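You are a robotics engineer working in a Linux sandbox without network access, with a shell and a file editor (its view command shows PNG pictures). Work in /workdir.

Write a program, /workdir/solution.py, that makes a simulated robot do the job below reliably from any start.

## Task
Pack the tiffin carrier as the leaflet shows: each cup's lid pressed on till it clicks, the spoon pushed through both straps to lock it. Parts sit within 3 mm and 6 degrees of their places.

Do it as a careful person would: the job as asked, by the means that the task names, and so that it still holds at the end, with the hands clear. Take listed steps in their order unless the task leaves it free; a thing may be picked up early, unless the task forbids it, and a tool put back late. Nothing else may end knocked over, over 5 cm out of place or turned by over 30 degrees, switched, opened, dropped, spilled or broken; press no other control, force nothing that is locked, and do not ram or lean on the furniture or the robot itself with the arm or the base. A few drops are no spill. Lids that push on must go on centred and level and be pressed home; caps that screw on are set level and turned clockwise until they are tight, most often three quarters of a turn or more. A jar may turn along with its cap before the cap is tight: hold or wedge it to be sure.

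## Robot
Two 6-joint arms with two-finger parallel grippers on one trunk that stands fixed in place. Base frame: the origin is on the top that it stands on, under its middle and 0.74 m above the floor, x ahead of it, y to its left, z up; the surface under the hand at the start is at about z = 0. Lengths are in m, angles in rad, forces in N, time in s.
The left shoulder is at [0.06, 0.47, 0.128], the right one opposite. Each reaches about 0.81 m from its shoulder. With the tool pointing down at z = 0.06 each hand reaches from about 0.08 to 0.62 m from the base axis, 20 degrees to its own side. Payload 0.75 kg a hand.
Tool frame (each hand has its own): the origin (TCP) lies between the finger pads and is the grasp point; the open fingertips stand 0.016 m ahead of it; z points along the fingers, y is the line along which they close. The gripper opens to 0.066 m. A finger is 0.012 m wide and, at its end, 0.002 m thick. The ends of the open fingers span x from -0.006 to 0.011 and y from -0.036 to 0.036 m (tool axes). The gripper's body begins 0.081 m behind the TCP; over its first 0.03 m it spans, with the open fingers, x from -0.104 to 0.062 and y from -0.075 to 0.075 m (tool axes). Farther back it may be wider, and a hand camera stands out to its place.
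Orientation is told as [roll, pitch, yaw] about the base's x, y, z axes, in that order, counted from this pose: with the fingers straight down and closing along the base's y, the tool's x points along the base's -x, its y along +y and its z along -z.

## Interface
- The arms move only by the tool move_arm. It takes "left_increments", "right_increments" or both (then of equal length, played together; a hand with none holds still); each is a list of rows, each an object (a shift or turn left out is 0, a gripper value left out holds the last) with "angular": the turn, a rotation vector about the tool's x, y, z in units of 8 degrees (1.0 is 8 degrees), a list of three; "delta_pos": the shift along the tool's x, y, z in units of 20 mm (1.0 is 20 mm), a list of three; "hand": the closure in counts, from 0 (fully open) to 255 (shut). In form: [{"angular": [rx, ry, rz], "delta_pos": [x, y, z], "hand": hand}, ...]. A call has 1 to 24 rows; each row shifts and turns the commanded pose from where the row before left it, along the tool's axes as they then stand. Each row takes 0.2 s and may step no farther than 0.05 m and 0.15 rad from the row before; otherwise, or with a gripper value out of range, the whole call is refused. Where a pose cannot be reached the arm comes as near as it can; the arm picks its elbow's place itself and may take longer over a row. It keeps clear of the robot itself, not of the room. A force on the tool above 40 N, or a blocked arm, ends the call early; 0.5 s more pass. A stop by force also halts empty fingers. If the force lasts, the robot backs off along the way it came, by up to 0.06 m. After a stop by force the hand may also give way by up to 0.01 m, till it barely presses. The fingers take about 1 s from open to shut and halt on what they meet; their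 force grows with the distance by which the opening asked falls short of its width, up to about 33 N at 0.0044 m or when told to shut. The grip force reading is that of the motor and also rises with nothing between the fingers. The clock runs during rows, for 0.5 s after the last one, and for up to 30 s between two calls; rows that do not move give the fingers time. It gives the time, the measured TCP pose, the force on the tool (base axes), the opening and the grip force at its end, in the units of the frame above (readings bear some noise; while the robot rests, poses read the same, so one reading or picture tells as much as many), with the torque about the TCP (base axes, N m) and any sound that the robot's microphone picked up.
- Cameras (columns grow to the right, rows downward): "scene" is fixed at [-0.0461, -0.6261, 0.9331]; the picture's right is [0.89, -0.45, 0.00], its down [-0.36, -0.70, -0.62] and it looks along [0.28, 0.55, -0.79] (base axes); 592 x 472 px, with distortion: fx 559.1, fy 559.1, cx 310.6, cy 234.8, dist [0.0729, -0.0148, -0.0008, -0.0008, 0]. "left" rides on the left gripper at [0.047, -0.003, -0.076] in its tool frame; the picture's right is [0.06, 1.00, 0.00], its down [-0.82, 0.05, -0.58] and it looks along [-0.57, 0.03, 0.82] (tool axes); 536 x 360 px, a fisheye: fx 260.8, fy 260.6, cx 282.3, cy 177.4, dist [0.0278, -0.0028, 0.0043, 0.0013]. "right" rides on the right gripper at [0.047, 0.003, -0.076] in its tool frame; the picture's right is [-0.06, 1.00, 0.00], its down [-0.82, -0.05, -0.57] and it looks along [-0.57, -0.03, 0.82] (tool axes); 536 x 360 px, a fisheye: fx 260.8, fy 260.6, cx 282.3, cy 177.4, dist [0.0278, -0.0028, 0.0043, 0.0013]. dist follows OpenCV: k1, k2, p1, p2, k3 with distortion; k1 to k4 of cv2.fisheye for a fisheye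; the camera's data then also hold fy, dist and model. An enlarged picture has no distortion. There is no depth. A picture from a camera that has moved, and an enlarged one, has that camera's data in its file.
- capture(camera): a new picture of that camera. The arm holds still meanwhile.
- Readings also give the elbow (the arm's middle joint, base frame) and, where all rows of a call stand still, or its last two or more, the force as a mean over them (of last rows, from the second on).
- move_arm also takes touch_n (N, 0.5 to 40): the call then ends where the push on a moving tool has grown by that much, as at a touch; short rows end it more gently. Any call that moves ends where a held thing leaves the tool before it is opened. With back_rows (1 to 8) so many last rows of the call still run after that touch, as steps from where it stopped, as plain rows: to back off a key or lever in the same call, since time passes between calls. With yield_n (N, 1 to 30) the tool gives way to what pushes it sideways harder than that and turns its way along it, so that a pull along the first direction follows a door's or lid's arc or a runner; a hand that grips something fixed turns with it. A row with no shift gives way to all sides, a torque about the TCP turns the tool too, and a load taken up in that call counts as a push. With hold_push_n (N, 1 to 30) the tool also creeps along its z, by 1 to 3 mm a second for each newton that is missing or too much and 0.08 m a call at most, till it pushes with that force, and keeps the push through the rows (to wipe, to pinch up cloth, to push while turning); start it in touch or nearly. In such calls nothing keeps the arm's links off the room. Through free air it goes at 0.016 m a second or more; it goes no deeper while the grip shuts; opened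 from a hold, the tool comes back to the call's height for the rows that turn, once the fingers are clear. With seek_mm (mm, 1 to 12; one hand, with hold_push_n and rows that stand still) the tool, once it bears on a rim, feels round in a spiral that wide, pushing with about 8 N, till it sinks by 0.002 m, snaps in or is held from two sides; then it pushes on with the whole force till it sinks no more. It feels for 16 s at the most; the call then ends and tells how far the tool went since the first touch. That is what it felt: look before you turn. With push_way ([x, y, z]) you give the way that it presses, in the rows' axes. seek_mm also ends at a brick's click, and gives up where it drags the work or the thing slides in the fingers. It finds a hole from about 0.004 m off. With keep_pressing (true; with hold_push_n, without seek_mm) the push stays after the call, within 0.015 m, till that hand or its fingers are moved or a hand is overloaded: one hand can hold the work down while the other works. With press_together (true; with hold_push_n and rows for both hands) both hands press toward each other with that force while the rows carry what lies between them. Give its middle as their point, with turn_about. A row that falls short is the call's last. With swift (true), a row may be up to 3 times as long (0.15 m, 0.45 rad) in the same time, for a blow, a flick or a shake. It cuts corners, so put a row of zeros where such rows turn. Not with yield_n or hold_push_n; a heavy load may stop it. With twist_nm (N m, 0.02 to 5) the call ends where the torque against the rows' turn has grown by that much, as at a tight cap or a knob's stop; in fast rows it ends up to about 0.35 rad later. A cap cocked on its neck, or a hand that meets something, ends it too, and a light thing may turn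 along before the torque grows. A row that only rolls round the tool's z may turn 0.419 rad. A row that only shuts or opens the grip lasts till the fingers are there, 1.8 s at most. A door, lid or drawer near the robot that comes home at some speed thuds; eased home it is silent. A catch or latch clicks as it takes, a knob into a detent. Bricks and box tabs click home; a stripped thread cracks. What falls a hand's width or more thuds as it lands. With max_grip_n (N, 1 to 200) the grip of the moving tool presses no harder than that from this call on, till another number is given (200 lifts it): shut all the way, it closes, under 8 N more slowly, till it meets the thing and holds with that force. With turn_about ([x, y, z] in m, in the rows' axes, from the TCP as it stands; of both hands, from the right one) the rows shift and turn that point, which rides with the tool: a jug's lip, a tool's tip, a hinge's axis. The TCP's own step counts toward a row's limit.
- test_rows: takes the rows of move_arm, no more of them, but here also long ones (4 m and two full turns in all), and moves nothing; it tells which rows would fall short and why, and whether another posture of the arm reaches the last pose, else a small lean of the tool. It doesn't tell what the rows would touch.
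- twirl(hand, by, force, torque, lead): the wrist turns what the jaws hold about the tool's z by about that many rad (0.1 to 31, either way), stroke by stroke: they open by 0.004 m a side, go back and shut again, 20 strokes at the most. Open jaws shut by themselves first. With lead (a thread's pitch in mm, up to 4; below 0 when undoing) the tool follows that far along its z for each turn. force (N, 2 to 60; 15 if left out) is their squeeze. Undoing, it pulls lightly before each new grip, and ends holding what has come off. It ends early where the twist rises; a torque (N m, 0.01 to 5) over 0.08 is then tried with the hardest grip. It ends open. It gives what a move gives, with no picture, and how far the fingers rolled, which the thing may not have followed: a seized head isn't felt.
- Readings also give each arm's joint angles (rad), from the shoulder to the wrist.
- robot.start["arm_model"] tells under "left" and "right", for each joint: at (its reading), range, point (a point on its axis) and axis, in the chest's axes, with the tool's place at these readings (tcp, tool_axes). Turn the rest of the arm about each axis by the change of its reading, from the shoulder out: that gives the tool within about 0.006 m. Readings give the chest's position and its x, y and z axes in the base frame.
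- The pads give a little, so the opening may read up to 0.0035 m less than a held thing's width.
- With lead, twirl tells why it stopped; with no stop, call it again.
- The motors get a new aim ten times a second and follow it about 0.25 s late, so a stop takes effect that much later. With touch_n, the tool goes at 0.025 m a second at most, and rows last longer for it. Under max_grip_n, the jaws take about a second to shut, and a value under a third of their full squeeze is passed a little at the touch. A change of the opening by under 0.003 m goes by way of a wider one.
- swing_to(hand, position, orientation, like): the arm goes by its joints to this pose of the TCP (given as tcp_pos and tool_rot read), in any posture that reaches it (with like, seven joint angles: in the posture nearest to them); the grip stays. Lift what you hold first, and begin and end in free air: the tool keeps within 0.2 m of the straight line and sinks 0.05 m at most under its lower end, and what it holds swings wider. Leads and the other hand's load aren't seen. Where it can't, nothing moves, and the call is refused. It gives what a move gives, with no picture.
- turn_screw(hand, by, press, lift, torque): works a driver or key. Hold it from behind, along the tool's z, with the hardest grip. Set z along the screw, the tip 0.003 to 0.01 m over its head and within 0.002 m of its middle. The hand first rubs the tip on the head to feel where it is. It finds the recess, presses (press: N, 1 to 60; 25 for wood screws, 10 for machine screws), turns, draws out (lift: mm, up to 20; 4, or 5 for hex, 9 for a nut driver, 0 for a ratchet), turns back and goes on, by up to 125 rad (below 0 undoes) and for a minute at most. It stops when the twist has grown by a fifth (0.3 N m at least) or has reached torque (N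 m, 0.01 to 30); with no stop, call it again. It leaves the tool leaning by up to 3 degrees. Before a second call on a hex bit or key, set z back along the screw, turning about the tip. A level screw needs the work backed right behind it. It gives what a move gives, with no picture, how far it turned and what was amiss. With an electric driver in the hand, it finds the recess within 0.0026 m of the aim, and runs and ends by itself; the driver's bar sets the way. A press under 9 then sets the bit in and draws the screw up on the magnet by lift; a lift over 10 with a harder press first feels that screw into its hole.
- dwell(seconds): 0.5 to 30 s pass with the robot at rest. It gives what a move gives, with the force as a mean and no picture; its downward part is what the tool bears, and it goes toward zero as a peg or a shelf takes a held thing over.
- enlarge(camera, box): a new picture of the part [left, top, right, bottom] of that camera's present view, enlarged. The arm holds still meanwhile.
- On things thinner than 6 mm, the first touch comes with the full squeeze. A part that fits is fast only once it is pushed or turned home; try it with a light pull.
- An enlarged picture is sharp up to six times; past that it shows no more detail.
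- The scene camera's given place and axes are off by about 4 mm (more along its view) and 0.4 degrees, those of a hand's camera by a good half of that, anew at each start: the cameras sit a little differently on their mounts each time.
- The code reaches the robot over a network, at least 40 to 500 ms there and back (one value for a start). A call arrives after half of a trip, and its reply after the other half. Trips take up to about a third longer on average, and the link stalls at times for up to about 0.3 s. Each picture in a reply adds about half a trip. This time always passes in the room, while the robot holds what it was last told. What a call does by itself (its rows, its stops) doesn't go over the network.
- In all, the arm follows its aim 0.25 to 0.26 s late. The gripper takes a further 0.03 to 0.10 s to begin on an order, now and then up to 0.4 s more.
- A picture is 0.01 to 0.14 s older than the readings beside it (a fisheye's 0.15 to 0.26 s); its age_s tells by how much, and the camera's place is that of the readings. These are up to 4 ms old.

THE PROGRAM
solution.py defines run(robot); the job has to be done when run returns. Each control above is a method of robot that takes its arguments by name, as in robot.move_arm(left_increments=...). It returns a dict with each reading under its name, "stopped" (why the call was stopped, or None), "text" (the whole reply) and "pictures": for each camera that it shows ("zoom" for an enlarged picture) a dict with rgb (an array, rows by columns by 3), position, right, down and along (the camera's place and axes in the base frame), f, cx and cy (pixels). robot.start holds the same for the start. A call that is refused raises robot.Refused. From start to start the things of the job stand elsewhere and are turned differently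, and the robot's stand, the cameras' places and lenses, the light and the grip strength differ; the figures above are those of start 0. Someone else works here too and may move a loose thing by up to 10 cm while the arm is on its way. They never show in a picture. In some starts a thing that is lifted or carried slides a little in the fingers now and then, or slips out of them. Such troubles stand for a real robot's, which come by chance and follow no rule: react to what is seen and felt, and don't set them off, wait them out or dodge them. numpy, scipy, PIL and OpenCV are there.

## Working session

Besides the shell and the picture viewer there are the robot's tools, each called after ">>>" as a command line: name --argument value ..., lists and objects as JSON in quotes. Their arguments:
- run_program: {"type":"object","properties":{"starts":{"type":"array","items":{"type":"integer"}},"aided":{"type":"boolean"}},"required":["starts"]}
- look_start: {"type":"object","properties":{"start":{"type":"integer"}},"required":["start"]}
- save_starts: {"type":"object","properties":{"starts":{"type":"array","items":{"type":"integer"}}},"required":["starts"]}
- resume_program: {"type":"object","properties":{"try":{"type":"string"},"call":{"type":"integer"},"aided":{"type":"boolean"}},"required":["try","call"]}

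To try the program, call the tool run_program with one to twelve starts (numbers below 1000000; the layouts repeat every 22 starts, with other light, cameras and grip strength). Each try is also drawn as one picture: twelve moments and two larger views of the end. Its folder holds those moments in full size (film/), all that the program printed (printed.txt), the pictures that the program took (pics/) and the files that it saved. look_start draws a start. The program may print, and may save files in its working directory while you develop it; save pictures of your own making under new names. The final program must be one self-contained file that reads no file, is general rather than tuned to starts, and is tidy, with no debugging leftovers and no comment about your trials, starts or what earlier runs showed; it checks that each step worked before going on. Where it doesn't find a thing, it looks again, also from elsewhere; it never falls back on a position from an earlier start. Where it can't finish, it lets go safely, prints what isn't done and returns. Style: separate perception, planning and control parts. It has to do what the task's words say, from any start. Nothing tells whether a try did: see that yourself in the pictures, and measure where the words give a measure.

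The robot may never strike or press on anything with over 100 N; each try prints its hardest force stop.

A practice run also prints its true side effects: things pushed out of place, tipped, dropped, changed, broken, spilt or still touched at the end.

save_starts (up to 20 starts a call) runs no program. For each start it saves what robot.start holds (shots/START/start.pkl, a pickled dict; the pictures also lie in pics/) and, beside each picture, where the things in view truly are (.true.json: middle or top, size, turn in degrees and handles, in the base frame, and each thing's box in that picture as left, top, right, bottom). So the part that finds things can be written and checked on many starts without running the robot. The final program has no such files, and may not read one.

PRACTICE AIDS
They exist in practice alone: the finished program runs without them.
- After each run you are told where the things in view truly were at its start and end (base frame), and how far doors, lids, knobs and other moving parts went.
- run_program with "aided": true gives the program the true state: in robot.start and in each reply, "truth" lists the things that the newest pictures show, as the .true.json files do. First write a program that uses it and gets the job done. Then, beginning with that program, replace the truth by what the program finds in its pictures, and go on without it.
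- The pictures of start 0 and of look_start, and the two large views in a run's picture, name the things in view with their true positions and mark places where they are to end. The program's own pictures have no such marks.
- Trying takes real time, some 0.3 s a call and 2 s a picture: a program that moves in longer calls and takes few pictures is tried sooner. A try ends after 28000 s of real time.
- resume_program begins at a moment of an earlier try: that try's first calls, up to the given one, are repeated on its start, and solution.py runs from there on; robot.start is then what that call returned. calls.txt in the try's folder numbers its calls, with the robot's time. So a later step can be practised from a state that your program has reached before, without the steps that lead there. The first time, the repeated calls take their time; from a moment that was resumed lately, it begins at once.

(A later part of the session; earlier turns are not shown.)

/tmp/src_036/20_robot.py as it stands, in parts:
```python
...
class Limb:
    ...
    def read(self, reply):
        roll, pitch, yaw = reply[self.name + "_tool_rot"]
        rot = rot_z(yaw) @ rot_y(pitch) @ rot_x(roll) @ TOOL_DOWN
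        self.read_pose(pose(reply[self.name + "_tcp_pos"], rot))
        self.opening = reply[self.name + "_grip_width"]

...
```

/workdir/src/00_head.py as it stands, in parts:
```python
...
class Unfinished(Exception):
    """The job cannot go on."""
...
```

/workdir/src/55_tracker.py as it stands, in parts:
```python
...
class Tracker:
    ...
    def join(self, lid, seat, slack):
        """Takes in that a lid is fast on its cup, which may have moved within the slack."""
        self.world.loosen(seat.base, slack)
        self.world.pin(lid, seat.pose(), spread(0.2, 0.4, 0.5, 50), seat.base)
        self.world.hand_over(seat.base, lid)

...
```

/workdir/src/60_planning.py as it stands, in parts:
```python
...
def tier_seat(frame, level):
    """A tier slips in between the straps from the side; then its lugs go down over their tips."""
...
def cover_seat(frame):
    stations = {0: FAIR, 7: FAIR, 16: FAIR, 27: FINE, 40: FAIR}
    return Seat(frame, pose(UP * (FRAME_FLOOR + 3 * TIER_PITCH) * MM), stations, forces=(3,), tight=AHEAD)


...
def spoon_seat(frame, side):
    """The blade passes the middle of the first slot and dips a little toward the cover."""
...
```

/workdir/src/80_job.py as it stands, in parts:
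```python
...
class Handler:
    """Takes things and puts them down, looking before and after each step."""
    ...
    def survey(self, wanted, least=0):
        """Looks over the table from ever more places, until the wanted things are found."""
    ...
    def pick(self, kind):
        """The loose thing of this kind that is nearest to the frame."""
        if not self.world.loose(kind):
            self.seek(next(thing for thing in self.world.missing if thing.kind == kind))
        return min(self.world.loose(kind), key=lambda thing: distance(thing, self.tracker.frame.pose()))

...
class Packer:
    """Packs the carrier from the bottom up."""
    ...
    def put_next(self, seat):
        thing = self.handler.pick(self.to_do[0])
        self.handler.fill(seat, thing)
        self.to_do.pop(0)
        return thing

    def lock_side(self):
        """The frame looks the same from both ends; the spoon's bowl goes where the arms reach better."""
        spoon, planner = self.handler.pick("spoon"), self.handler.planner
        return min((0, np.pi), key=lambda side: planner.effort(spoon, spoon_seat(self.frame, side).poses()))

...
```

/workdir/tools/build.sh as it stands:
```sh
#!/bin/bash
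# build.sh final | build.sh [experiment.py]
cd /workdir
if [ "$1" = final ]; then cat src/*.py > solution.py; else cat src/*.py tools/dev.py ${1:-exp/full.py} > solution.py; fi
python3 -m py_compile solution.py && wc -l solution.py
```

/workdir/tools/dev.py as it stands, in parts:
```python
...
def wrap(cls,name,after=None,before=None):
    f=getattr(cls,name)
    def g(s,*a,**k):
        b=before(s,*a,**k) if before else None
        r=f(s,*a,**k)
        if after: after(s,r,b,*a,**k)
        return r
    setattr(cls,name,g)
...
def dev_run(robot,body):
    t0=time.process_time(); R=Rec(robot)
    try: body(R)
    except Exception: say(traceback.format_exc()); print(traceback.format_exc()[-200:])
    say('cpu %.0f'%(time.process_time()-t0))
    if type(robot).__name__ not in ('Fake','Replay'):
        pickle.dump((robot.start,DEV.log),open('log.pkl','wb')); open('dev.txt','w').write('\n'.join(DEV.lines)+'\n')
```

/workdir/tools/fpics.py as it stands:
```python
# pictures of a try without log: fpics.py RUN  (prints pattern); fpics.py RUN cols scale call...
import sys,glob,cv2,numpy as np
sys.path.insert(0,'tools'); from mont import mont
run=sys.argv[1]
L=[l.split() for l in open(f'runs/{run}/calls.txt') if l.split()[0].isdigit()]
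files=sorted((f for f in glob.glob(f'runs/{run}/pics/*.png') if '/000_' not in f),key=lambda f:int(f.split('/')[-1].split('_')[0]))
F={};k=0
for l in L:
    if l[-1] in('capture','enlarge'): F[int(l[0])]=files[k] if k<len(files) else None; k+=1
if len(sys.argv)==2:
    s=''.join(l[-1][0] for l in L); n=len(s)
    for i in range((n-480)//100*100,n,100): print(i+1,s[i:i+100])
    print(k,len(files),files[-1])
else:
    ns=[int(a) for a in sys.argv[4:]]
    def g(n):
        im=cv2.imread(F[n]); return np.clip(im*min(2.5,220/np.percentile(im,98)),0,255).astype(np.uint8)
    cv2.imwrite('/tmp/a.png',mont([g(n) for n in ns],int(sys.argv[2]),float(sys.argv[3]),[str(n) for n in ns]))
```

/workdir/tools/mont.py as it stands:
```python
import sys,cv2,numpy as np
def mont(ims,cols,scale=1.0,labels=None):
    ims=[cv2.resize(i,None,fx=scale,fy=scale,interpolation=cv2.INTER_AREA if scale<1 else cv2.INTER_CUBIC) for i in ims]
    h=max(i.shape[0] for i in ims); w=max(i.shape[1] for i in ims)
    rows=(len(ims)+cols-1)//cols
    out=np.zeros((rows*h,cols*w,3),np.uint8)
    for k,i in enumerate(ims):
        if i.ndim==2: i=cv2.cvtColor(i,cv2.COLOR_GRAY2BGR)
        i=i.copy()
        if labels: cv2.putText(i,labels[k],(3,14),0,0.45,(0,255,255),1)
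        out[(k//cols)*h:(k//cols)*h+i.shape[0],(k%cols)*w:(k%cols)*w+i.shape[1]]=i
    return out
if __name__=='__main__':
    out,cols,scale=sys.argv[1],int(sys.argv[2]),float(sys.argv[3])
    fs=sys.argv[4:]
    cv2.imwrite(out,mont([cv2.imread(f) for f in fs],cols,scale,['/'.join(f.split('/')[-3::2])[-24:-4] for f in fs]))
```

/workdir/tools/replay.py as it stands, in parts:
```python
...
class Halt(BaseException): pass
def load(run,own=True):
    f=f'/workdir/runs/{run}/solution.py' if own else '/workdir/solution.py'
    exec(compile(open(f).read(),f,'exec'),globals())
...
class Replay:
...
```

View /tmp/a.png

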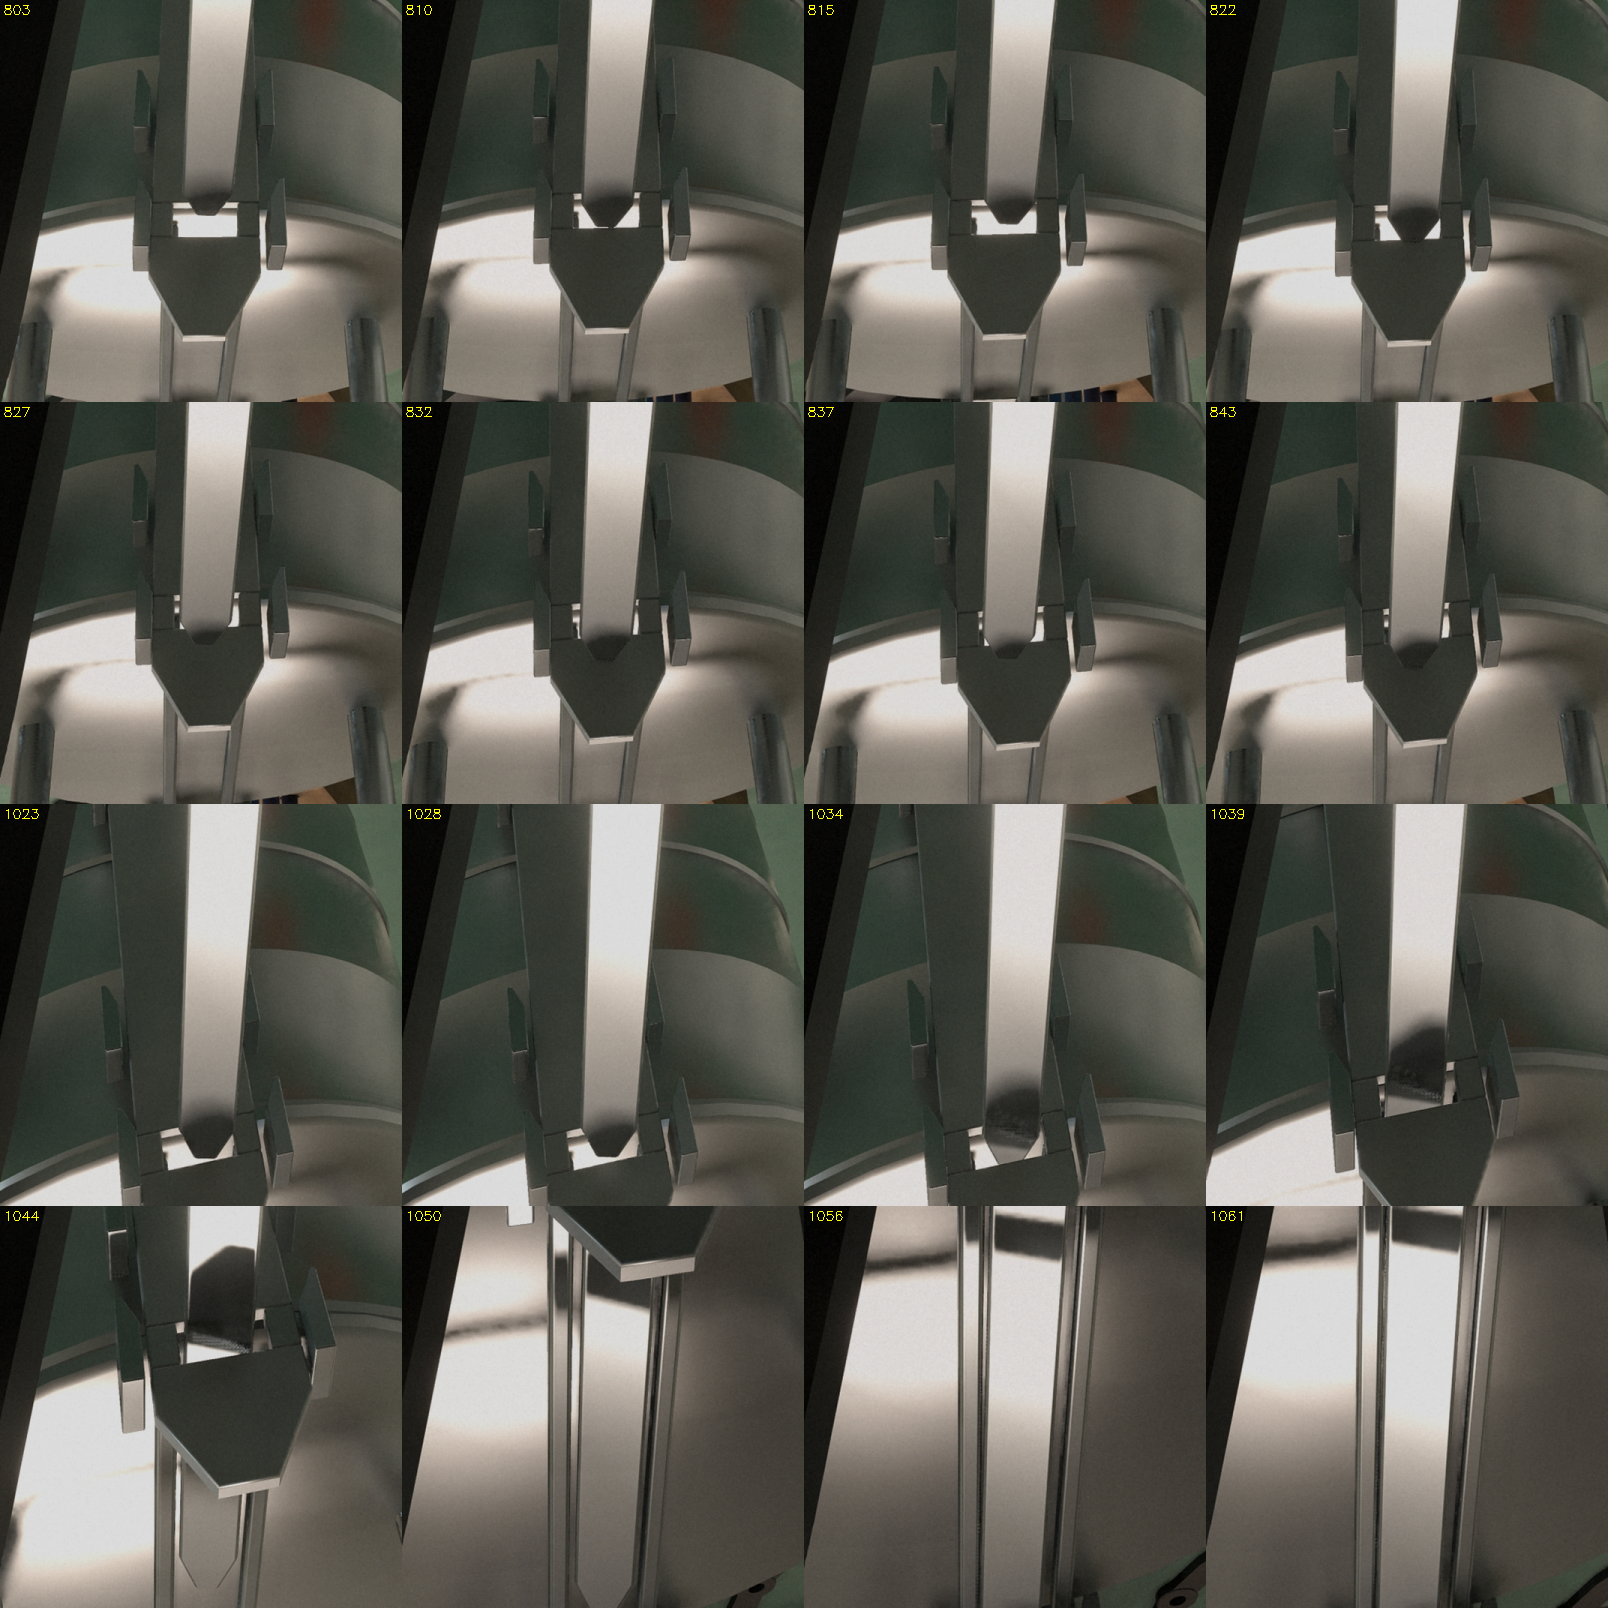

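```bash
cd /workdir && python3 - <<'E'
import re,subprocess,cv2,numpy as np
out=[]
for run in '037_start226','037_start239':
    s=''.join(l.split()[-1][0] for l in open(f'runs/{run}/calls.txt') if l.split()[0].isdigit())
    idx=[m.start()+1 for m in re.finditer('ceee',s) if m.start()>300]
    subprocess.run(['python3','tools/fpics.py',run,'5','0.6']+[str(i+2) for i in idx[1:9]]+[str(idx[2]+3),str(idx[2]+1)])
    out.append(cv2.imread('/tmp/a.png'))
cv2.imwrite('/tmp/a.png',np.vstack(out))
E
cat exp/full.py; grep -l "cover_seat" exp/*.py; sed -n 165,183p src/10_shapes.py; cat exp/r24.py
```

```text
body=run
def run(robot): dev_run(robot,body)
exp/short.py
def spoon():
    def blade(*stations):
        return Hull([(x, side * y, z) for x, y in stations for side in (-1, 1) for z in (-1.35, 0.6)])
    sections = (1, 0.3), (0.99, -0.7), (0.7, -3.6), (0.25, -5.7)
    bowl = Hull([(96.2 + 23.3 * size * np.cos(a), 16.2 * size * np.sin(a), z)
                 for a in np.arange(28) * np.pi / 14 for size, z in sections])
    return Shape(blade((-118.4, 1.7), (-109.5, 4.9), (41.8, 4.9)), blade((41.8, 8.3), (75, 4.9)), bowl)


def rack():
    """It holds four upright rods that belong to another job."""
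    rods = [Hull([(u, y + v, z) for u, v in ring(6) for z in (35, 190)] + [(0, y, 204)]) for y in (-53, 0, 53, 106)]
    return Shape(box((-26, 26), (-132.5, 132.5), (0, 39)), box((-4, 4), (-110, -102), (0, 85), False), *rods)


CUP = Shape(Tube(24.8, 27.3, 2, 32, foot=24.4), Tube(0, 24.2, 0, 21.6, drawn=False))
CUP_ON_SIDE = pose([-16 * MM, 0, 24.1 * MM], rot_y(84 * DEG))
SPOON_REST = Shape(box((-95, 45), (-14, 14), (0, 4)), box((-93, -83), (-13.5, 13.5), (3, 15)),
                   box((31, 41), (-13.5, 13.5), (3, 15)))
import re,glob,sys,numpy as np
for f in sorted(glob.glob('runs/0%s_*/dev.txt'%sys.argv[1])):
    seq=[];err=''
    for l in open(f):
        m=re.search(r'AT spoon (\w+) \[(.*?)\] \[(.*?)\]  tip \[(.*?)\]',l)
        if m:
            d=np.array(m[2].split(),float); t=np.array(m[4].split(),float)
            if t[2]>170 and t[2]<200 and abs(t[1])<10 and d[0]<175: seq.append((d[0],t[1],t[2],m[1]))
    if seq:
        ins=[s for s in seq if 80<s[0]<156]
        print(f[5:-8],len(seq),'in z',' '.join('%.1f'%(s[2]-185) for s in ins[:3]),'|',' '.join('%.0f%s'%(s[0],'' if s[3]=='True' else '!') for s in seq)[:150])
```

View /tmp/a.png

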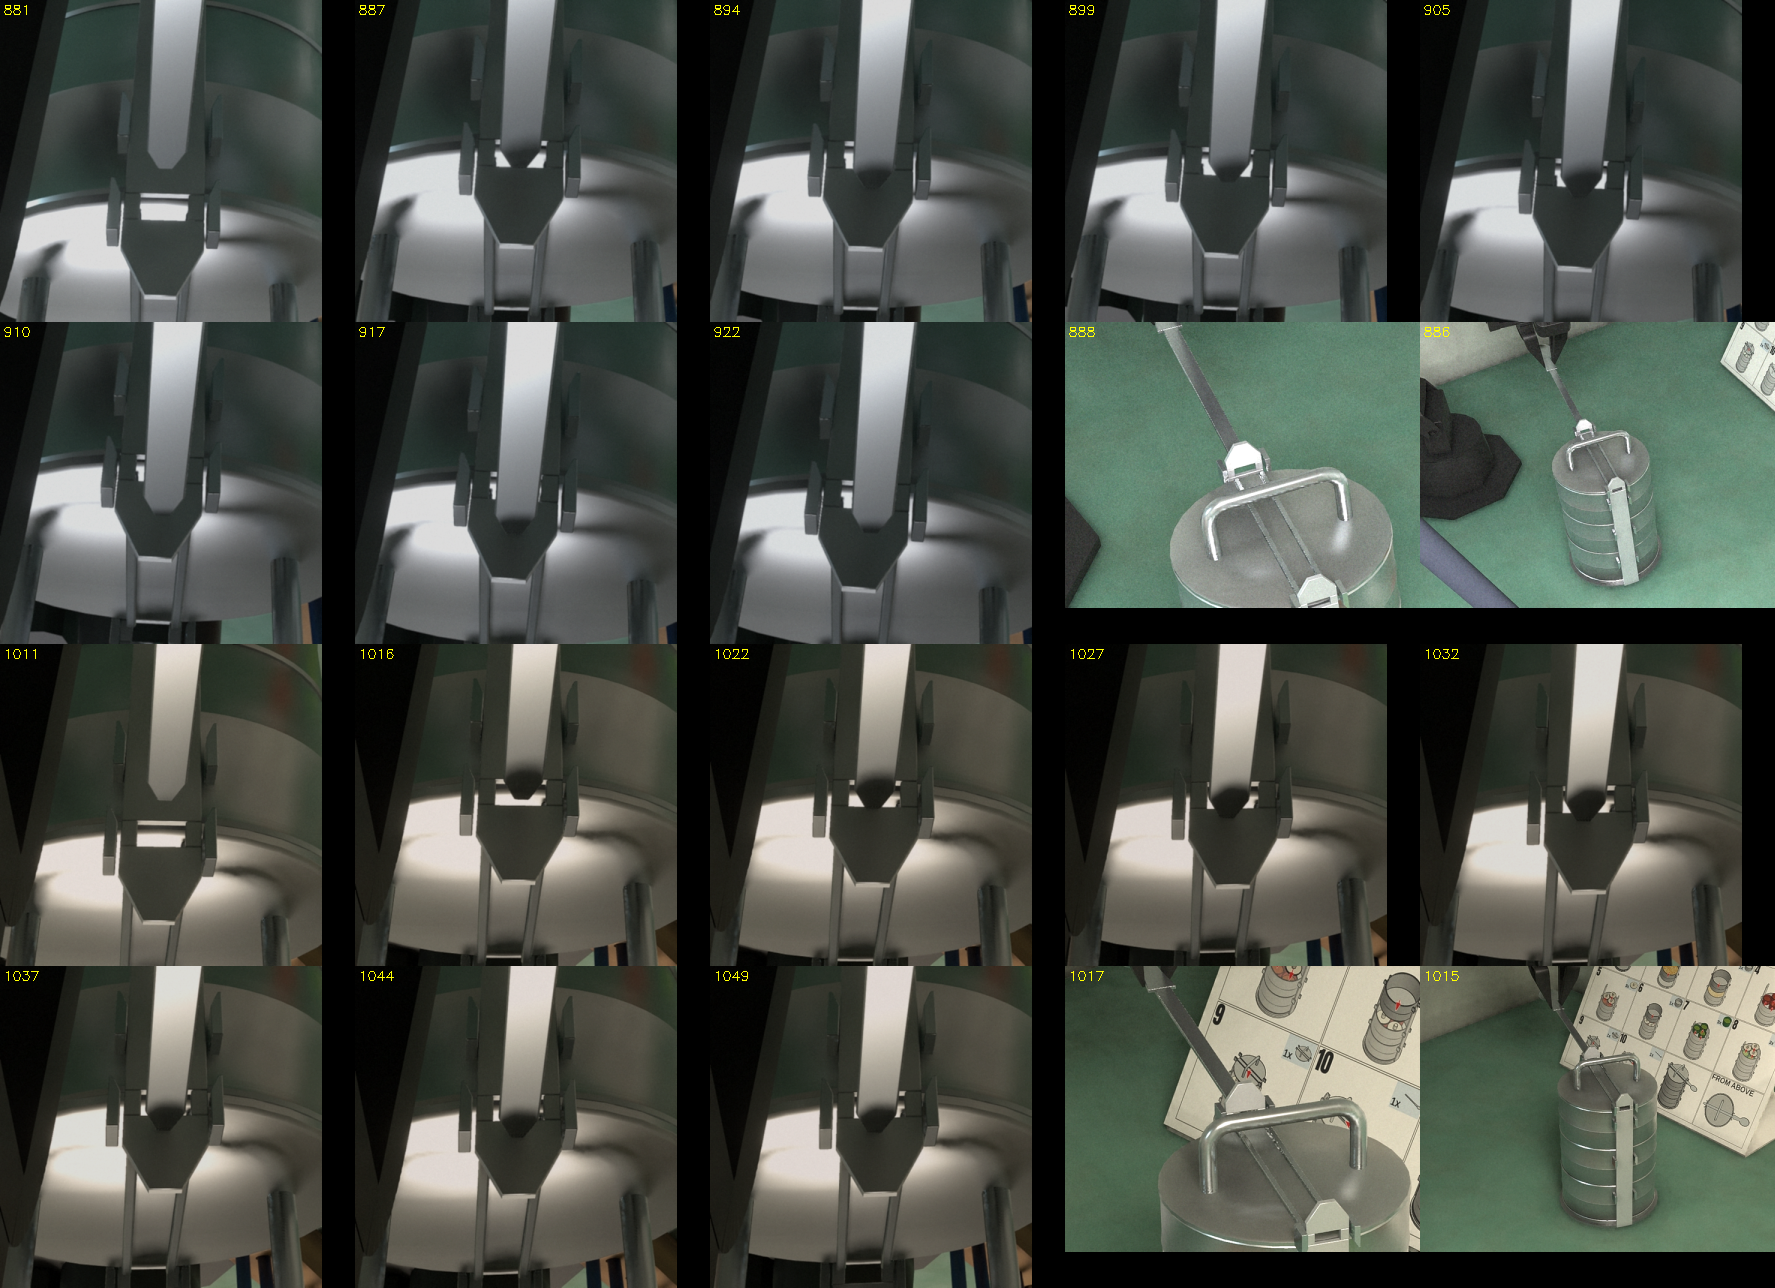

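```bash
cd /workdir && cat exp/short.py; cat > exp/short.py <<'E'
def body(robot):
    h=Handler(robot); p=Packer(h); p.to_do=["rice tier","empty tier","empty tier","cover","spoon"]
    try:
        h.survey(list(p.world.missing),least=2); h.pick("frame"); p.put_next(tier_seat(p.frame,0)); side=p.lock_side()
        for l in 1,2: p.put_next(tier_seat(p.frame,l))
        p.put_next(cover_seat(p.frame)); p.put_next(spoon_seat(p.frame,side))
    except (Setback,Unfinished) as e: print('NOT',e)
_print=print; N=[0]
def print(*a):
    _print(*a); N[0]+='spoon: it does not go in' in str(a[0])
    if N[0]==1: N[0]+=1; raise Unfinished('enough')
def run(robot): dev_run(robot,body)
E
bash tools/build.sh exp/short.py
```

```text
def pack(self):
    self.to_do=["rice tier","empty tier","empty tier","chutney cup","lid","cover","spoon"]
    self.handler.survey(list(self.world.missing), least=2)
    say('== missing',[t.kind for t in self.world.missing])
    self.pick("frame")
    self.put_next(tier_seat(self.frame, 0))
    side = self.lock_side()
    self.put_next(tier_seat(self.frame, 1)); dish=self.put_next(tier_seat(self.frame, 2))
    b=CUP_BEARINGS[1]+side
    cup=self.put_next(cup_seat(dish,b)); self.put_next(lid_seat(cup,dish,b))
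    self.put_next(cover_seat(self.frame))
    self.put_next(spoon_seat(self.frame, side))
Packer.pack=pack
body=run
def run(robot): dev_run(robot,body)
2481 solution.py
```

>>> run_program --starts '[223,226,239,234]' --aided true

```text
start 223: the program ran to its end; ended at 427 s after 346 calls; force stops 0; side effects: none; picture: runs/038_start223/film.png
truly, at the start (base frame, m): tiffin frame middle [0.346, 0.289, 0.102], turned 69.0 degrees; rice tier middle [0.269, 0.53, 0.031], turned -72.0 degrees; empty tier middle [0.465, 0.478, 0.031], turned 8.0 degrees; pickle cup middle [0.178, 0.176, 0.016], turned 20.0 degrees; pickle cup middle [0.268, 0.15, 0.016], turned -91.0 degrees; pickle cup middle [0.491, 0.307, 0.016], turned -55.0 degrees; empty tier middle [0.549, 0.724, 0.031], turned 51.0 degrees; chutney cup middle [0.174, 0.274, 0.016], turned -29.0 degrees; chutney cup middle [0.294, 0.035, 0.016], turned 75.0 degrees; chutney cup middle [0.417, 0.134, 0.016], turned 115.0 degrees; tiffin cover middle [0.28, 0.726, 0.025], turned -156.0 degrees; locking spoon middle [0.541, 0.073, 0.013], turned -95.0 degrees; cup lid middle [0.243, -0.079, 0.01], turned 1.0 degrees; cup lid middle [0.447, 0.044, 0.01], turned 69.0 degrees; cup lid middle [0.465, -0.074, 0.01], turned -99.0 degrees; cup lid middle [0.07, 0.11, 0.01], turned -105.0 degrees
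truly, at the end (base frame, m): tiffin frame middle [0.347, 0.288, 0.102], turned 70.0 degrees; rice tier middle [0.348, 0.289, 0.036], turned 70.0 degrees; empty tier middle [0.347, 0.288, 0.092], turned -110.0 degrees; pickle cup middle [0.178, 0.176, 0.016], turned 20.0 degrees; pickle cup middle [0.268, 0.15, 0.016], turned -91.0 degrees; pickle cup middle [0.491, 0.307, 0.016], turned -55.0 degrees; empty tier middle [0.347, 0.289, 0.148], turned -110.0 degrees; chutney cup middle [0.174, 0.274, 0.016], turned -29.0 degrees; chutney cup middle [0.294, 0.035, 0.016], turned 75.0 degrees; chutney cup middle [0.417, 0.134, 0.016], turned 115.0 degrees; tiffin cover middle [0.347, 0.288, 0.198], turned -110.0 degrees; locking spoon middle [0.357, 0.315, 0.182], turned 70.0 degrees; cup lid middle [0.243, -0.079, 0.01], turned 1.0 degrees; cup lid middle [0.447, 0.044, 0.01], turned 69.0 degrees; cup lid middle [0.465, -0.074, 0.01], turned -99.0 degrees; cup lid middle [0.07, 0.11, 0.01], turned -105.0 degrees
empty tier: its lugs are elsewhere than they seemed

start 226: the program ran to its end; ended at 528 s after 377 calls; force stops 0; side effects: none; picture: runs/038_start226/film.png
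truly, at the start (base frame, m): tiffin frame middle [0.186, 0.154, 0.102], turned 79.0 degrees; rice tier middle [0.187, 0.343, 0.031], turned 1.0 degrees; empty tier middle [0.369, 0.312, 0.031], turned 79.0 degrees; pickle cup middle [0.25, 0.02, 0.016], turned -88.0 degrees; pickle cup middle [0.437, 0.167, 0.016], turned 75.0 degrees; pickle cup middle [0.309, -0.143, 0.016], turned -69.0 degrees; empty tier middle [0.471, 0.537, 0.031], turned 171.0 degrees; chutney cup middle [0.221, -0.113, 0.016], turned 54.0 degrees; chutney cup middle [0.5, 0.063, 0.016], turned -49.0 degrees; chutney cup middle [0.454, -0.034, 0.016], turned 91.0 degrees; tiffin cover middle [0.253, 0.604, 0.025], turned 162.0 degrees; locking spoon middle [0.517, -0.154, 0.013], turned -92.0 degrees; cup lid middle [0.091, -0.138, 0.01], turned 76.0 degrees; cup lid middle [0.717, -0.162, 0.01], turned -72.0 degrees; cup lid middle [0.369, 0.069, 0.01], turned 34.0 degrees; cup lid middle [0.175, -0.213, 0.01], turned -67.0 degrees
truly, at the end (base frame, m): tiffin frame middle [0.188, 0.154, 0.102], turned 81.0 degrees; rice tier middle [0.188, 0.155, 0.036], turned -100.0 degrees; empty tier middle [0.188, 0.154, 0.092], turned 81.0 degrees; pickle cup middle [0.25, 0.02, 0.016], turned -88.0 degrees; pickle cup middle [0.437, 0.167, 0.016], turned 75.0 degrees; pickle cup middle [0.309, -0.143, 0.016], turned -69.0 degrees; empty tier middle [0.188, 0.155, 0.148], turned 81.0 degrees; chutney cup middle [0.221, -0.113, 0.016], turned 54.0 degrees; chutney cup middle [0.5, 0.063, 0.016], turned -49.0 degrees; chutney cup middle [0.454, -0.034, 0.016], turned 91.0 degrees; tiffin cover middle [0.188, 0.155, 0.198], turned -99.0 degrees; locking spoon middle [0.193, 0.182, 0.182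], turned 81.0 degrees; cup lid middle [0.091, -0.138, 0.01], turned 76.0 degrees; cup lid middle [0.717, -0.162, 0.01], turned -72.0 degrees; cup lid middle [0.369, 0.069, 0.01], turned 34.0 degrees; cup lid middle [0.175, -0.213, 0.01], turned -67.0 degrees

start 239: the program ran to its end; ended at 556 s after 427 calls; force stops 0; side effects: tf spoon is still touched; picture: runs/038_start239/film.png
truly, at the start (base frame, m): tiffin frame middle [0.368, 0.138, 0.102], turned 63.0 degrees; rice tier middle [0.171, 0.267, 0.031], turned 5.0 degrees; empty tier middle [0.39, 0.397, 0.031], turned -5.0 degrees; pickle cup middle [0.186, 0.037, 0.016], turned 167.0 degrees; pickle cup middle [0.521, 0.062, 0.016], turned -160.0 degrees; pickle cup middle [0.175, 0.129, 0.016], turned 45.0 degrees; empty tier middle [0.514, 0.605, 0.031], turned -57.0 degrees; chutney cup middle [0.249, -0.096, 0.016], turned -90.0 degrees; chutney cup middle [0.145, -0.072, 0.016], turned -11.0 degrees; chutney cup middle [0.442, -0.031, 0.016], turned 141.0 degrees; tiffin cover middle [0.283, 0.572, 0.025], turned -18.0 degrees; locking spoon middle [0.613, -0.112, 0.013], turned -62.0 degrees; cup lid middle [0.348, -0.11, 0.01], turned 64.0 degrees; cup lid middle [0.431, -0.132, 0.01], turned 87.0 degrees; cup lid middle [0.199, -0.191, 0.01], turned 143.0 degrees; cup lid middle [0.08, -0.205, 0.01], turned -90.0 degrees
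truly, at the end (base frame, m): tiffin frame middle [0.363, 0.129, 0.102], turned 64.0 degrees; rice tier middle [0.363, 0.129, 0.036], turned -116.0 degrees; empty tier middle [0.362, 0.13, 0.092], turned -116.0 degrees; pickle cup middle [0.186, 0.037, 0.016], turned 167.0 degrees; pickle cup middle [0.521, 0.062, 0.016], turned -160.0 degrees; pickle cup middle [0.175, 0.129, 0.016], turned 45.0 degrees; empty tier middle [0.362, 0.13, 0.148], turned -116.0 degrees; chutney cup middle [0.249, -0.096, 0.016], turned -90.0 degrees; chutney cup middle [0.145, -0.072, 0.016], turned -11.0 degrees; chutney cup middle [0.442, -0.031, 0.016], turned 141.0 degrees; tiffin cover middle [0.363, 0.13, 0.198], turned 64.0 degrees; locking spoon middle [0.456, 0.319, 0.191], turned 64.0 degrees; cup lid middle [0.348, -0.11, 0.01], turned 64.0 degrees; cup lid middle [0.431, -0.132, 0.01], turned 87.0 degrees; cup lid middle [0.199, -0.191, 0.01], turned 143.0 degrees; cup lid middle [0.08, -0.205, 0.01], turned -90.0 degrees
spoon: it does not go in
NOT enough

start 234: the program ran to its end; ended at 507 s after 386 calls; force stops 0; side effects: none; picture: runs/038_start234/film.png
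truly, at the start (base frame, m): tiffin frame middle [0.374, 0.233, 0.102], turned -93.0 degrees; rice tier middle [0.177, 0.313, 0.031], turned 172.0 degrees; empty tier middle [0.412, 0.424, 0.031], turned -87.0 degrees; pickle cup middle [0.153, -0.002, 0.016], turned -128.0 degrees; pickle cup middle [0.41, 0.108, 0.016], turned -163.0 degrees; pickle cup middle [0.09, 0.151, 0.016], turned 51.0 degrees; empty tier middle [0.491, 0.688, 0.031], turned 29.0 degrees; chutney cup middle [0.239, 0.201, 0.016], turned 127.0 degrees; chutney cup middle [0.317, -0.003, 0.016], turned -91.0 degrees; chutney cup middle [0.278, 0.102, 0.016], turned 136.0 degrees; tiffin cover middle [0.204, 0.638, 0.025], turned 102.0 degrees; locking spoon middle [0.572, -0.052, 0.013], turned -57.0 degrees; cup lid middle [0.245, -0.084, 0.01], turned -90.0 degrees; cup lid middle [0.053, -0.09, 0.01], turned 15.0 degrees; cup lid middle [0.435, -0.024, 0.01], turned -26.0 degrees; cup lid middle [0.149, -0.154, 0.01], turned -60.0 degrees
truly, at the end (base frame, m): tiffin frame middle [0.374, 0.233, 0.102], turned -93.0 degrees; rice tier middle [0.375, 0.233, 0.036], turned 87.0 degrees; empty tier middle [0.375, 0.234, 0.092], turned -93.0 degrees; pickle cup middle [0.153, -0.002, 0.016], turned -128.0 degrees; pickle cup middle [0.41, 0.108, 0.016], turned -163.0 degrees; pickle cup middle [0.09, 0.151, 0.016], turned 51.0 degrees; empty tier middle [0.374, 0.233, 0.148], turned -92.0 degrees; chutney cup middle [0.239, 0.201, 0.016], turned 127.0 degrees; chutney cup middle [0.317, -0.003, 0.016], turned -91.0 degrees; chutney cup middle [0.278, 0.102, 0.016], turned 136.0 degrees; tiffin cover middle [0.374, 0.232, 0.198], turned 87.0 degrees; locking spoon middle [0.375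, 0.262, 0.182], turned 87.0 degrees; cup lid middle [0.245, -0.084, 0.01], turned -90.0 degrees; cup lid middle [0.053, -0.09, 0.01], turned 15.0 degrees; cup lid middle [0.435, -0.024, 0.01], turned -26.0 degrees; cup lid middle [0.149, -0.154, 0.01], turned -60.0 degrees
empty tier: it is not where it was
empty tier: its lugs are elsewhere than they seemed
```

```bash
cd /workdir && python3 exp/r24.py 38; f=runs/038_start239/dev.txt; n=$(grep -n "== plan spoon" $f | tail -1 | cut -d: -f1); tail -n +$n $f | grep -v "see cover\|see empty\|see lid\|see .* cup\|leaflet\|fit left\|see rack" | cut -c1-175 | sed 's/  */ /g' | head -75
```

```text
038_start223 10 in z -1.1 -0.5 -0.1 | 164 154 135 91 46 29 20 9 0 -1
038_start226 13 in z -3.2 -1.9 -1.0 | 163 162 153 136 90 45 90 46 31 22 8 0 1
038_start234 10 in z 0.2 0.8 2.1 | 162 152 134 90 45 30 19 8 0 -0
038_start239 16 in z -3.1 -2.7 -1.1 | 165 161 162 162 162 162 162 161 162 151 134 89 45 90 135 153
304 418 == plan spoon at [139. 200.] by left cost 2.6/1.0 w 13 lean -14 cpu 0
308 433 mv r [ 60 -881 310] miss [ 0.4 -0.7 0.4] dq [ 1.6 6.4 -10.5 -1.3 7.5 1.3] F [0.1, 3.4, -1.1]
310 439 mv l [100 134 99] miss [ 0. 1.9 -1.3] dq [ 1.6 -4.5 10.5 -2.1 -6.8 0.2] F [-1.1, 9.5, -6.6]
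311 440 grip 66.0 -> 65.5 0.1
312 440 see spoon True n 143 q l96/l96 sur 1 [ 0.2 -0. -0. ] [ 0. -0. -0.1] err [-2.6 -5.1 1.3] yaw 0.1 tilt 1.1/1
313 443 mv l [109 147 45] miss [0.6 0.2 0.1] dq [ 1.9 0.5 -0.8 0.1 2.2 3.3] F [-0.7, -4.2, -1.0]
314 443 see spoon True n 204 q l94/l94 sur 0 [-0. 0. -0.] [ 0. -0. -0.] err [-2.5 -5. 1.2] yaw 0.1 tilt 1.1/1
315 446 mv l [108 148 20] miss [-0.3 1.4 -0.3] dq [-1.1 -1.4 4. 0.7 0. -3.1] F [-1.3, 5.5, -4.2]
316 447 mv l [109 146 18] miss [ 0.2 -0.4 0.4] dq [-0.1 1.6 -3.8 1.1 4.4 -0.1] F [-0.5, 3.5, -1.3]
317 448 press [-0. -0. -2.] off [ 0.1 -0.4 -0. -2.2 0.1 -0.2] F [-2.3, -3.4, 16.6]
318 450 grip 0.0 -> 12.4 21.9
319 452 mv l [109 144 50] miss [-0.1 -1.7 2.2] dq [ 0.4 -6. -2. -1.5 -2.4 6. ] F [0.7, -0.1, -1.3]
320 452 see spoon True n 197 q l95/l91 sur 0 [ 0.4 0.9 -0.1] [-0.3 -0.5 0.4] err [-3.1 -4.2 1.7] yaw -0.7 tilt 1.9/2
323 464 mv l [460 382 320] miss [-0.2 0.4 -0.3] dq [-0.7 2.6 -3.2 2.8 5.1 -0.3] F [14.2, -1.6, 10.3]
325 464 see spoon True n 195 94 q l82/l83/s73/s78 sur 0 9 [0.1 0.4 0.5] [-0.3 0.7 -0.1] err [-2.4 -2.6 1.5] yaw -0.1 tilt 0.5/1
325 464 see frame True n 110 751 q l37/l38/l44/l34/l39/s70/s72 sur 2 0 [0. 0. 0.] [-0. 0. 0.1] err [-3.1 -4.3 -0.2] yaw 0.3 tilt 0.1/0
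327 464 see spoon True n 137 304 q l97/l96/s78/s81 sur 1 7 [ 0.2 -1.3 -1.9] [1.1 1. 0.2] err [-2.3 -3.8 -0.4] yaw 0.2 tilt 2.0/1
327 464 AT spoon True [176.5 25. 120.6] [ 1.9 -0. 0.8] tip [ 83.9 23.2 305.7]
328 470 mv l [490 381 200] miss [1.4 0.5 0.9] dq [ 0.5 8.9 -16.3 1.8 12.3 -6.2] F [3.0, 0.5, 0.3]
330 470 see spoon True n 257 106 q l95/l94/s88/s87 sur 0 2 [-0.1 0.2 -0.4] [-0. -0.1 -0. ] err [-2.3 -3.4 0.2] yaw -0.5 tilt 0.6/1
330 470 see frame True n 238 947 q l56/l55/l56/l54/l55/s71/s72 sur 0 0 [ 0. 0. -0.] [0. 0. 0.] err [-3.1 -4.2 -0.2] yaw 0.3 tilt 0.1/0
332 470 see frame True n 623 708 q l75/l79/s66/s66 sur 4 0 [ 0. 0.1 -0. ] [-0. 0. -0.] err [-3.1 -4.1 -0.2] yaw 0.3 tilt 0.1/0
332 470 see spoon True n 137 279 q l96/l93/s90/s95 sur 1 3 [-0.1 -0.2 -0.3] [0.1 0.6 0.1] err [-2.9 -4.2 0.3] yaw -0.4 tilt 0.7/1
332 470 AT spoon True [185.6 -1.5 1.3] [0.4 0.2 0.3] tip [ 94.3 -2.1 186.9]
333 473 mv l [490 381 199] miss [ 1.6 0. -0.3] dq [-0. 4.6 -6.2 0.9 -0.2 0.2] F [0.8, -0.2, -2.9]
334 475 mv l [479 362 200] miss [0.6 0.7 0.7] dq [ 1.9 -1. -1. -0.1 -1.3 3.4] F [-5.6, 1.6, -6.3]
336 475 see spoon True n 257 102 q l91/l95/s92/s93 sur 8 1 [ 0. 0.1 -0.5] [ 0.2 -0.3 -0. ] err [-2.3 -4.4 -0.8] yaw 0.3 tilt 1.2/2
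336 475 see frame True n 221 965 q l61/l62/s70/s71 sur 0 0 [-0. -0. -0.] [-0. 0. 0.] err [-3.1 -4.1 -0.3] yaw 0.3 tilt 0.1/0
338 475 see frame True n 586 933 q l81/l80/s67/s66 sur 0 0 [-0. -0. -0.] [-0. 0. -0.] err [-3.1 -4.1 -0.3] yaw 0.3 tilt 0.1/0
338 475 see spoon True n 137 247 q l93/l93/s96/s96 sur 3 2 [ 0.3 -0. -0.8] [0.7 0.1 0.2] err [-2. -4.5 -1.6] yaw 0.4 tilt 1.7/2
338 475 AT spoon True [164.7 -0.6 -0.3] [-0.2 -1.1 0.1] tip [ 73.5 -0.8 182.5]
339 478 mv l [479 362 199] miss [ 0.5 0. -0.2] dq [ 0.2 1.4 -1.3 -0.1 -0.6 -3.2] F [15.3, -2.9, 5.4]
340 480 mv l [475 360 200] miss [0.7 7.3 0.6] dq [13. -9.4 9.9 8.8 -8.5 -1.7] F [-2.5, 5.7, -5.3]
342 480 see spoon True n 257 97 q l91/l96/s88/s95 sur 2 4 [-0. 0. 0.3] [-0.5 -0.3 -0. ] err [-1.9 -4.5 -0.9] yaw 0.2 tilt 1.1/1
342 480 see frame True n 215 965 q l53/l51/l48/l52/l54/s68/s68 sur 1 0 [-0. -0.1 -0. ] [-0. 0. 0.] err [-3.1 -3.2 -0.3] yaw 0.3 tilt 0.1/0
344 480 see frame True n 591 948 q l75/l73/s70/s72 sur 0 0 [ 0. -0. -0.] [-0. 0. -0.] err [-3.1 -3.3 -0.3] yaw 0.3 tilt 0.1/0
344 480 see spoon True n 137 241 q l95/l95/s94/s95 sur 3 2 [ 0.5 0.5 -0.6] [0.9 0.8 0.1] err [-1.5 -3.9 -1.5] yaw 0.3 tilt 1.4/1
344 480 AT spoon True [161.2 1.5 -0.2] [ 0.4 -0.7 1. ] tip [ 69.9 -0.6 183.3]
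345 484 mv l [477 361 199] miss [-1.4 0. 1.2] dq [-1.4 -6.6 5.3 2.3 -1. -0.3] F [7.6, 0.1, 2.9]
347 484 see spoon True n 256 99 q l92/l95/s91/s94 sur 2 2 [-0.3 -0.4 0.4] [-0.4 -0.6 -0. ] err [-2.1 -4. -0.7] yaw 0.4 tilt 1.0/2
347 484 see frame True n 235 964 q l54/l53/l54/l52/l51/s69/s71 sur 1 0 [-0. -0.1 0. ] [-0. 0. 0.] err [-2.1 -3.4 -0.3] yaw 0.3 tilt 0.1/0
349 484 see frame True n 595 946 q l76/l78/s69/s69 sur 1 0 [-0.1 -0.1 0. ] [ 0. 0. -0.] err [-2.2 -3.5 -0.3] yaw 0.3 tilt 0.1/0
349 484 see spoon True n 139 248 q l95/l91/s96/s95 sur 3 2 [ 0.2 0. -0.4] [0.4 0.5 0.1] err [-2. -3.9 -1.2] yaw 0.4 tilt 0.8/2
349 484 AT spoon True [162.5 1.5 -0.9] [-0.2 -0.2 0.1] tip [ 71.2 1.3 183.7]
350 487 mv l [477 360 200] miss [-1.6 -0.9 2.2] dq [-2.5 -8. 4.5 -0. -0.5 -3.1] F [-12.3, 1.8, -6.5]
351 488 mv l [478 361 201] miss [-0.3 -0. 3.1] dq [-0.8 -3.4 -5.8 1.4 6.1 -1.6] F [-4.5, 1.8, -2.7]
352 490 mv l [479 361 197] miss [ 0.9 -0.6 -0.2] dq [-1.1 4.9 -6.6 -0.2 3.3 -1.4] F [9.6, -1.7, 2.7]
353 491 mv l [475 357 196] miss [ 1.2 4.8 -1.5] dq [ 5.9 -2.4 6.1 12.5 -8.1 -5.5] F [17.5, 0.6, 4.9]
355 491 see spoon True n 253 95 q l92/l93/s84/s90 sur 2 8 [-0.1 -0.1 0.6] [-0.7 -0.1 -0. ] err [-1.9 -4.3 -2.3] yaw -0.0 tilt 0.8/2
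355 491 see frame True n 227 963 q l60/l61/s55/s67 sur 1 27 [-2.1 -2.9 -0. ] [-0. 0. 0.3] err [-3.3 -4.4 -0.3] yaw -0.4 tilt 0.1/0
357 491 see frame True n 557 955 q l80/l79/s68/s67 sur 1 0 [0.1 0. 0. ] [ 0. 0. -0.1] err [-3.1 -4.2 -0.3] yaw -0.5 tilt 0.1/0
357 491 see spoon True n 137 235 q l95/l94/s95/s95 sur 2 2 [0.2 0.5 0.2] [-0.2 0.7 -0.2] err [-1.9 -3.9 -2. ] yaw -0.2 tilt 0.3/2
357 491 AT spoon True [161.8 -0.6 -3.7] [0.1 0.4 0.3] tip [ 70.6 -1.2 182.2]
358 495 mv l [474 358 201] miss [-1.2 -0.7 -1.7] dq [-2.3 -0.7 6.7 0.8 -2.1 0.8] F [7.3, -0.9, 0.7]
360 495 see spoon True n 256 100 q l88/l95/s91/s92 sur 13 3 [-0.6 -0.3 2.2] [-2.1 -1.5 -0.3] err [-2.1 -4. 0.2] yaw 0.2 tilt 2.2/2
360 495 see frame True n 237 966 q l60/l59/s69/s69 sur 0 0 [0. 0. 0.] [-0. -0. 0.] err [-3. -4.2 -0.3] yaw -0.5 tilt 0.1/0
362 495 see frame True n 616 840 q l74/l77/s67/s70 sur 1 0 [ 0. 0. -0.] [ 0. 0. -0.] err [-3. -4.2 -0.3] yaw -0.5 tilt 0.1/0
362 495 see spoon True n 131 260 q l93/l88/s94/s93 sur 4 3 [ 0.3 -0.1 -1.2] [1.3 0.7 0.2] err [-1.8 -4.1 -1. ] yaw 0.4 tilt 0.9/2
362 495 AT spoon True [161.6 1.6 1.4] [-0.9 0.4 -0.1] tip [ 70.3 1.9 187.2]
363 498 mv l [475 357 202] miss [-1.3 -1.2 0.2] dq [-3.2 -4.2 5.5 -0.2 -2. -0.1] F [-5.7, 0.3, -5.7]
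364 500 mv l [472 355 202] miss [ 0.4 5.4 -0. ] dq [ 6.8 -2.4 1.7 12.6 1.3 -2.7] F [-9.6, 5.3, -9.3]
366 500 see spoon True n 253 98 q l92/l92/s89/s94 sur 2 4 [-0.2 -0.1 0.4] [-0.6 -0.1 -0.1] err [-1.9 -4.1 -1.5] yaw -0.0 tilt 0.8/1
366 500 see frame True n 249 967 q l53/l59/l57/l59/l59/s54/s70 sur 6 25 [-2.6 -2.7 -0. ] [-0. -0. 1.] err [-4.6 -4.9 -0.3] yaw 0.5 tilt 0.1/0
368 500 see frame True n 608 941 q l73/l76/s70/s67 sur 7 1 [ 0.5 0.1 -0. ] [-0. -0. -0.4] err [-3.9 -4.6 -0.3] yaw 0.0 tilt 0.1/0
368 500 see spoon True n 134 247 q l96/l95/s95/s96 sur 2 2 [ 0.5 0.7 -0.1] [ 0.6 1.1 -0.1] err [-1.7 -3.4 -2.5] yaw -0.1 tilt 1.5/1
368 500 AT spoon True [161.8 -0.1 1.9] [ 1.1 -0.2 -0.1] tip [ 70.5 0.2 186.5]
369 503 mv l [470 356 200] miss [-1.2 -0.5 0.3] dq [-2.4 -3.6 4. 1.6 -0.6 -1.8] F [1.1, 1.3, -0.8]
371 503 see spoon True n 260 99 q l94/l94/s86/s93 sur 2 6 [-0.4 -0.5 0.5] [-0.6 -0.2 -0.1] err [-1.6 -3.9 -1.7] yaw -0.1 tilt 0.5/2
371 503 see frame True n 238 964 q l55/l58/l59/l59/l60/s70/s71 sur 1 0 [ 0.1 -0. 0. ] [-0. -0. -0.] err [-3.7 -4.7 -0.3] yaw 0.0 tilt 0.1/0
373 503 see frame True n 595 941 q l75/l78/s68/s68 sur 4 0 [ 0.1 0. -0. ] [ 0. 0. -0.1] err [-3.6 -4.7 -0.3] yaw -0.1 tilt 0.1/0
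373 503 see spoon True n 133 251 q l95/l95/s92/s93 sur 2 2 [ 0.3 0.5 -0.1] [ 0.2 1. -0.1] err [-1.4 -3.4 -1.7] yaw -0.2 tilt 0.5/2
373 503 AT spoon True [162.3 1.8 0.6] [ 0.5 0.7 -0. ] tip [ 71. 1.9 187. ]
374 507 mv l [472 356 202] miss [-0.3 -0.6 1.5] dq [-2.5 -2.2 -2.2 2.3 2.1 4.2] F [4.9, -0.8, 2.6]
375 508 mv l [473 357 199] miss [ 0.7 1. -0.9] dq [ 3.7 3.4 -1.5 -2.3 0.8 2.4] F [-5.9, 1.8, -5.2]
376 510 mv l [471 350 198] miss [ 2.8 3.3 -1.7] dq [ 3.8 5.3 -3.6 10.8 -4.6 -5. ] F [14.2, -0.2, 5.4]
```

```bash
cd /workdir && export OMP_NUM_THREADS=1 OPENBLAS_NUM_THREADS=1; cat > exp/r36.py <<'E'
# pickles the world at the first watch of the spoon near the frame, with all later pictures and readings
exec(open('/workdir/tools/replay.py').read())
name=sys.argv[1]; load(name); R=Replay(name)
def b(s,limb,thing,seat):
    if thing.kind=='spoon' and seat.base:
        w=s.world; g=w.ground.points; w.ground=None
        pickle.dump((R.i,w,g,limb,thing,seat,s.frame),open('/tmp/sp_%s.pkl'%name,'wb')); print(name,R.i); raise Halt()
wrap(Tracker,'watch',None,b)
import io,contextlib
try: run(R)
except Halt: pass
E
for p in "239 226" "223 234"; do for s in $p; do python3 exp/r36.py 038_start$s 2>&1 | tail -1 & done; wait; done; ls /tmp/sp* /tmp/*spoon* 2>/dev/null | head -30
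```

```text
038_start226 295
038_start239 323
038_start223 284
038_start234 327
/tmp/sp_032_start177.pkl
/tmp/sp_032_start178.pkl
/tmp/sp_032_start181.pkl
/tmp/sp_032_start183.pkl
/tmp/sp_032_start187.pkl
/tmp/sp_034_start176.pkl
/tmp/sp_038_start223.pkl
/tmp/sp_038_start226.pkl
/tmp/sp_038_start234.pkl
/tmp/sp_038_start239.pkl
```

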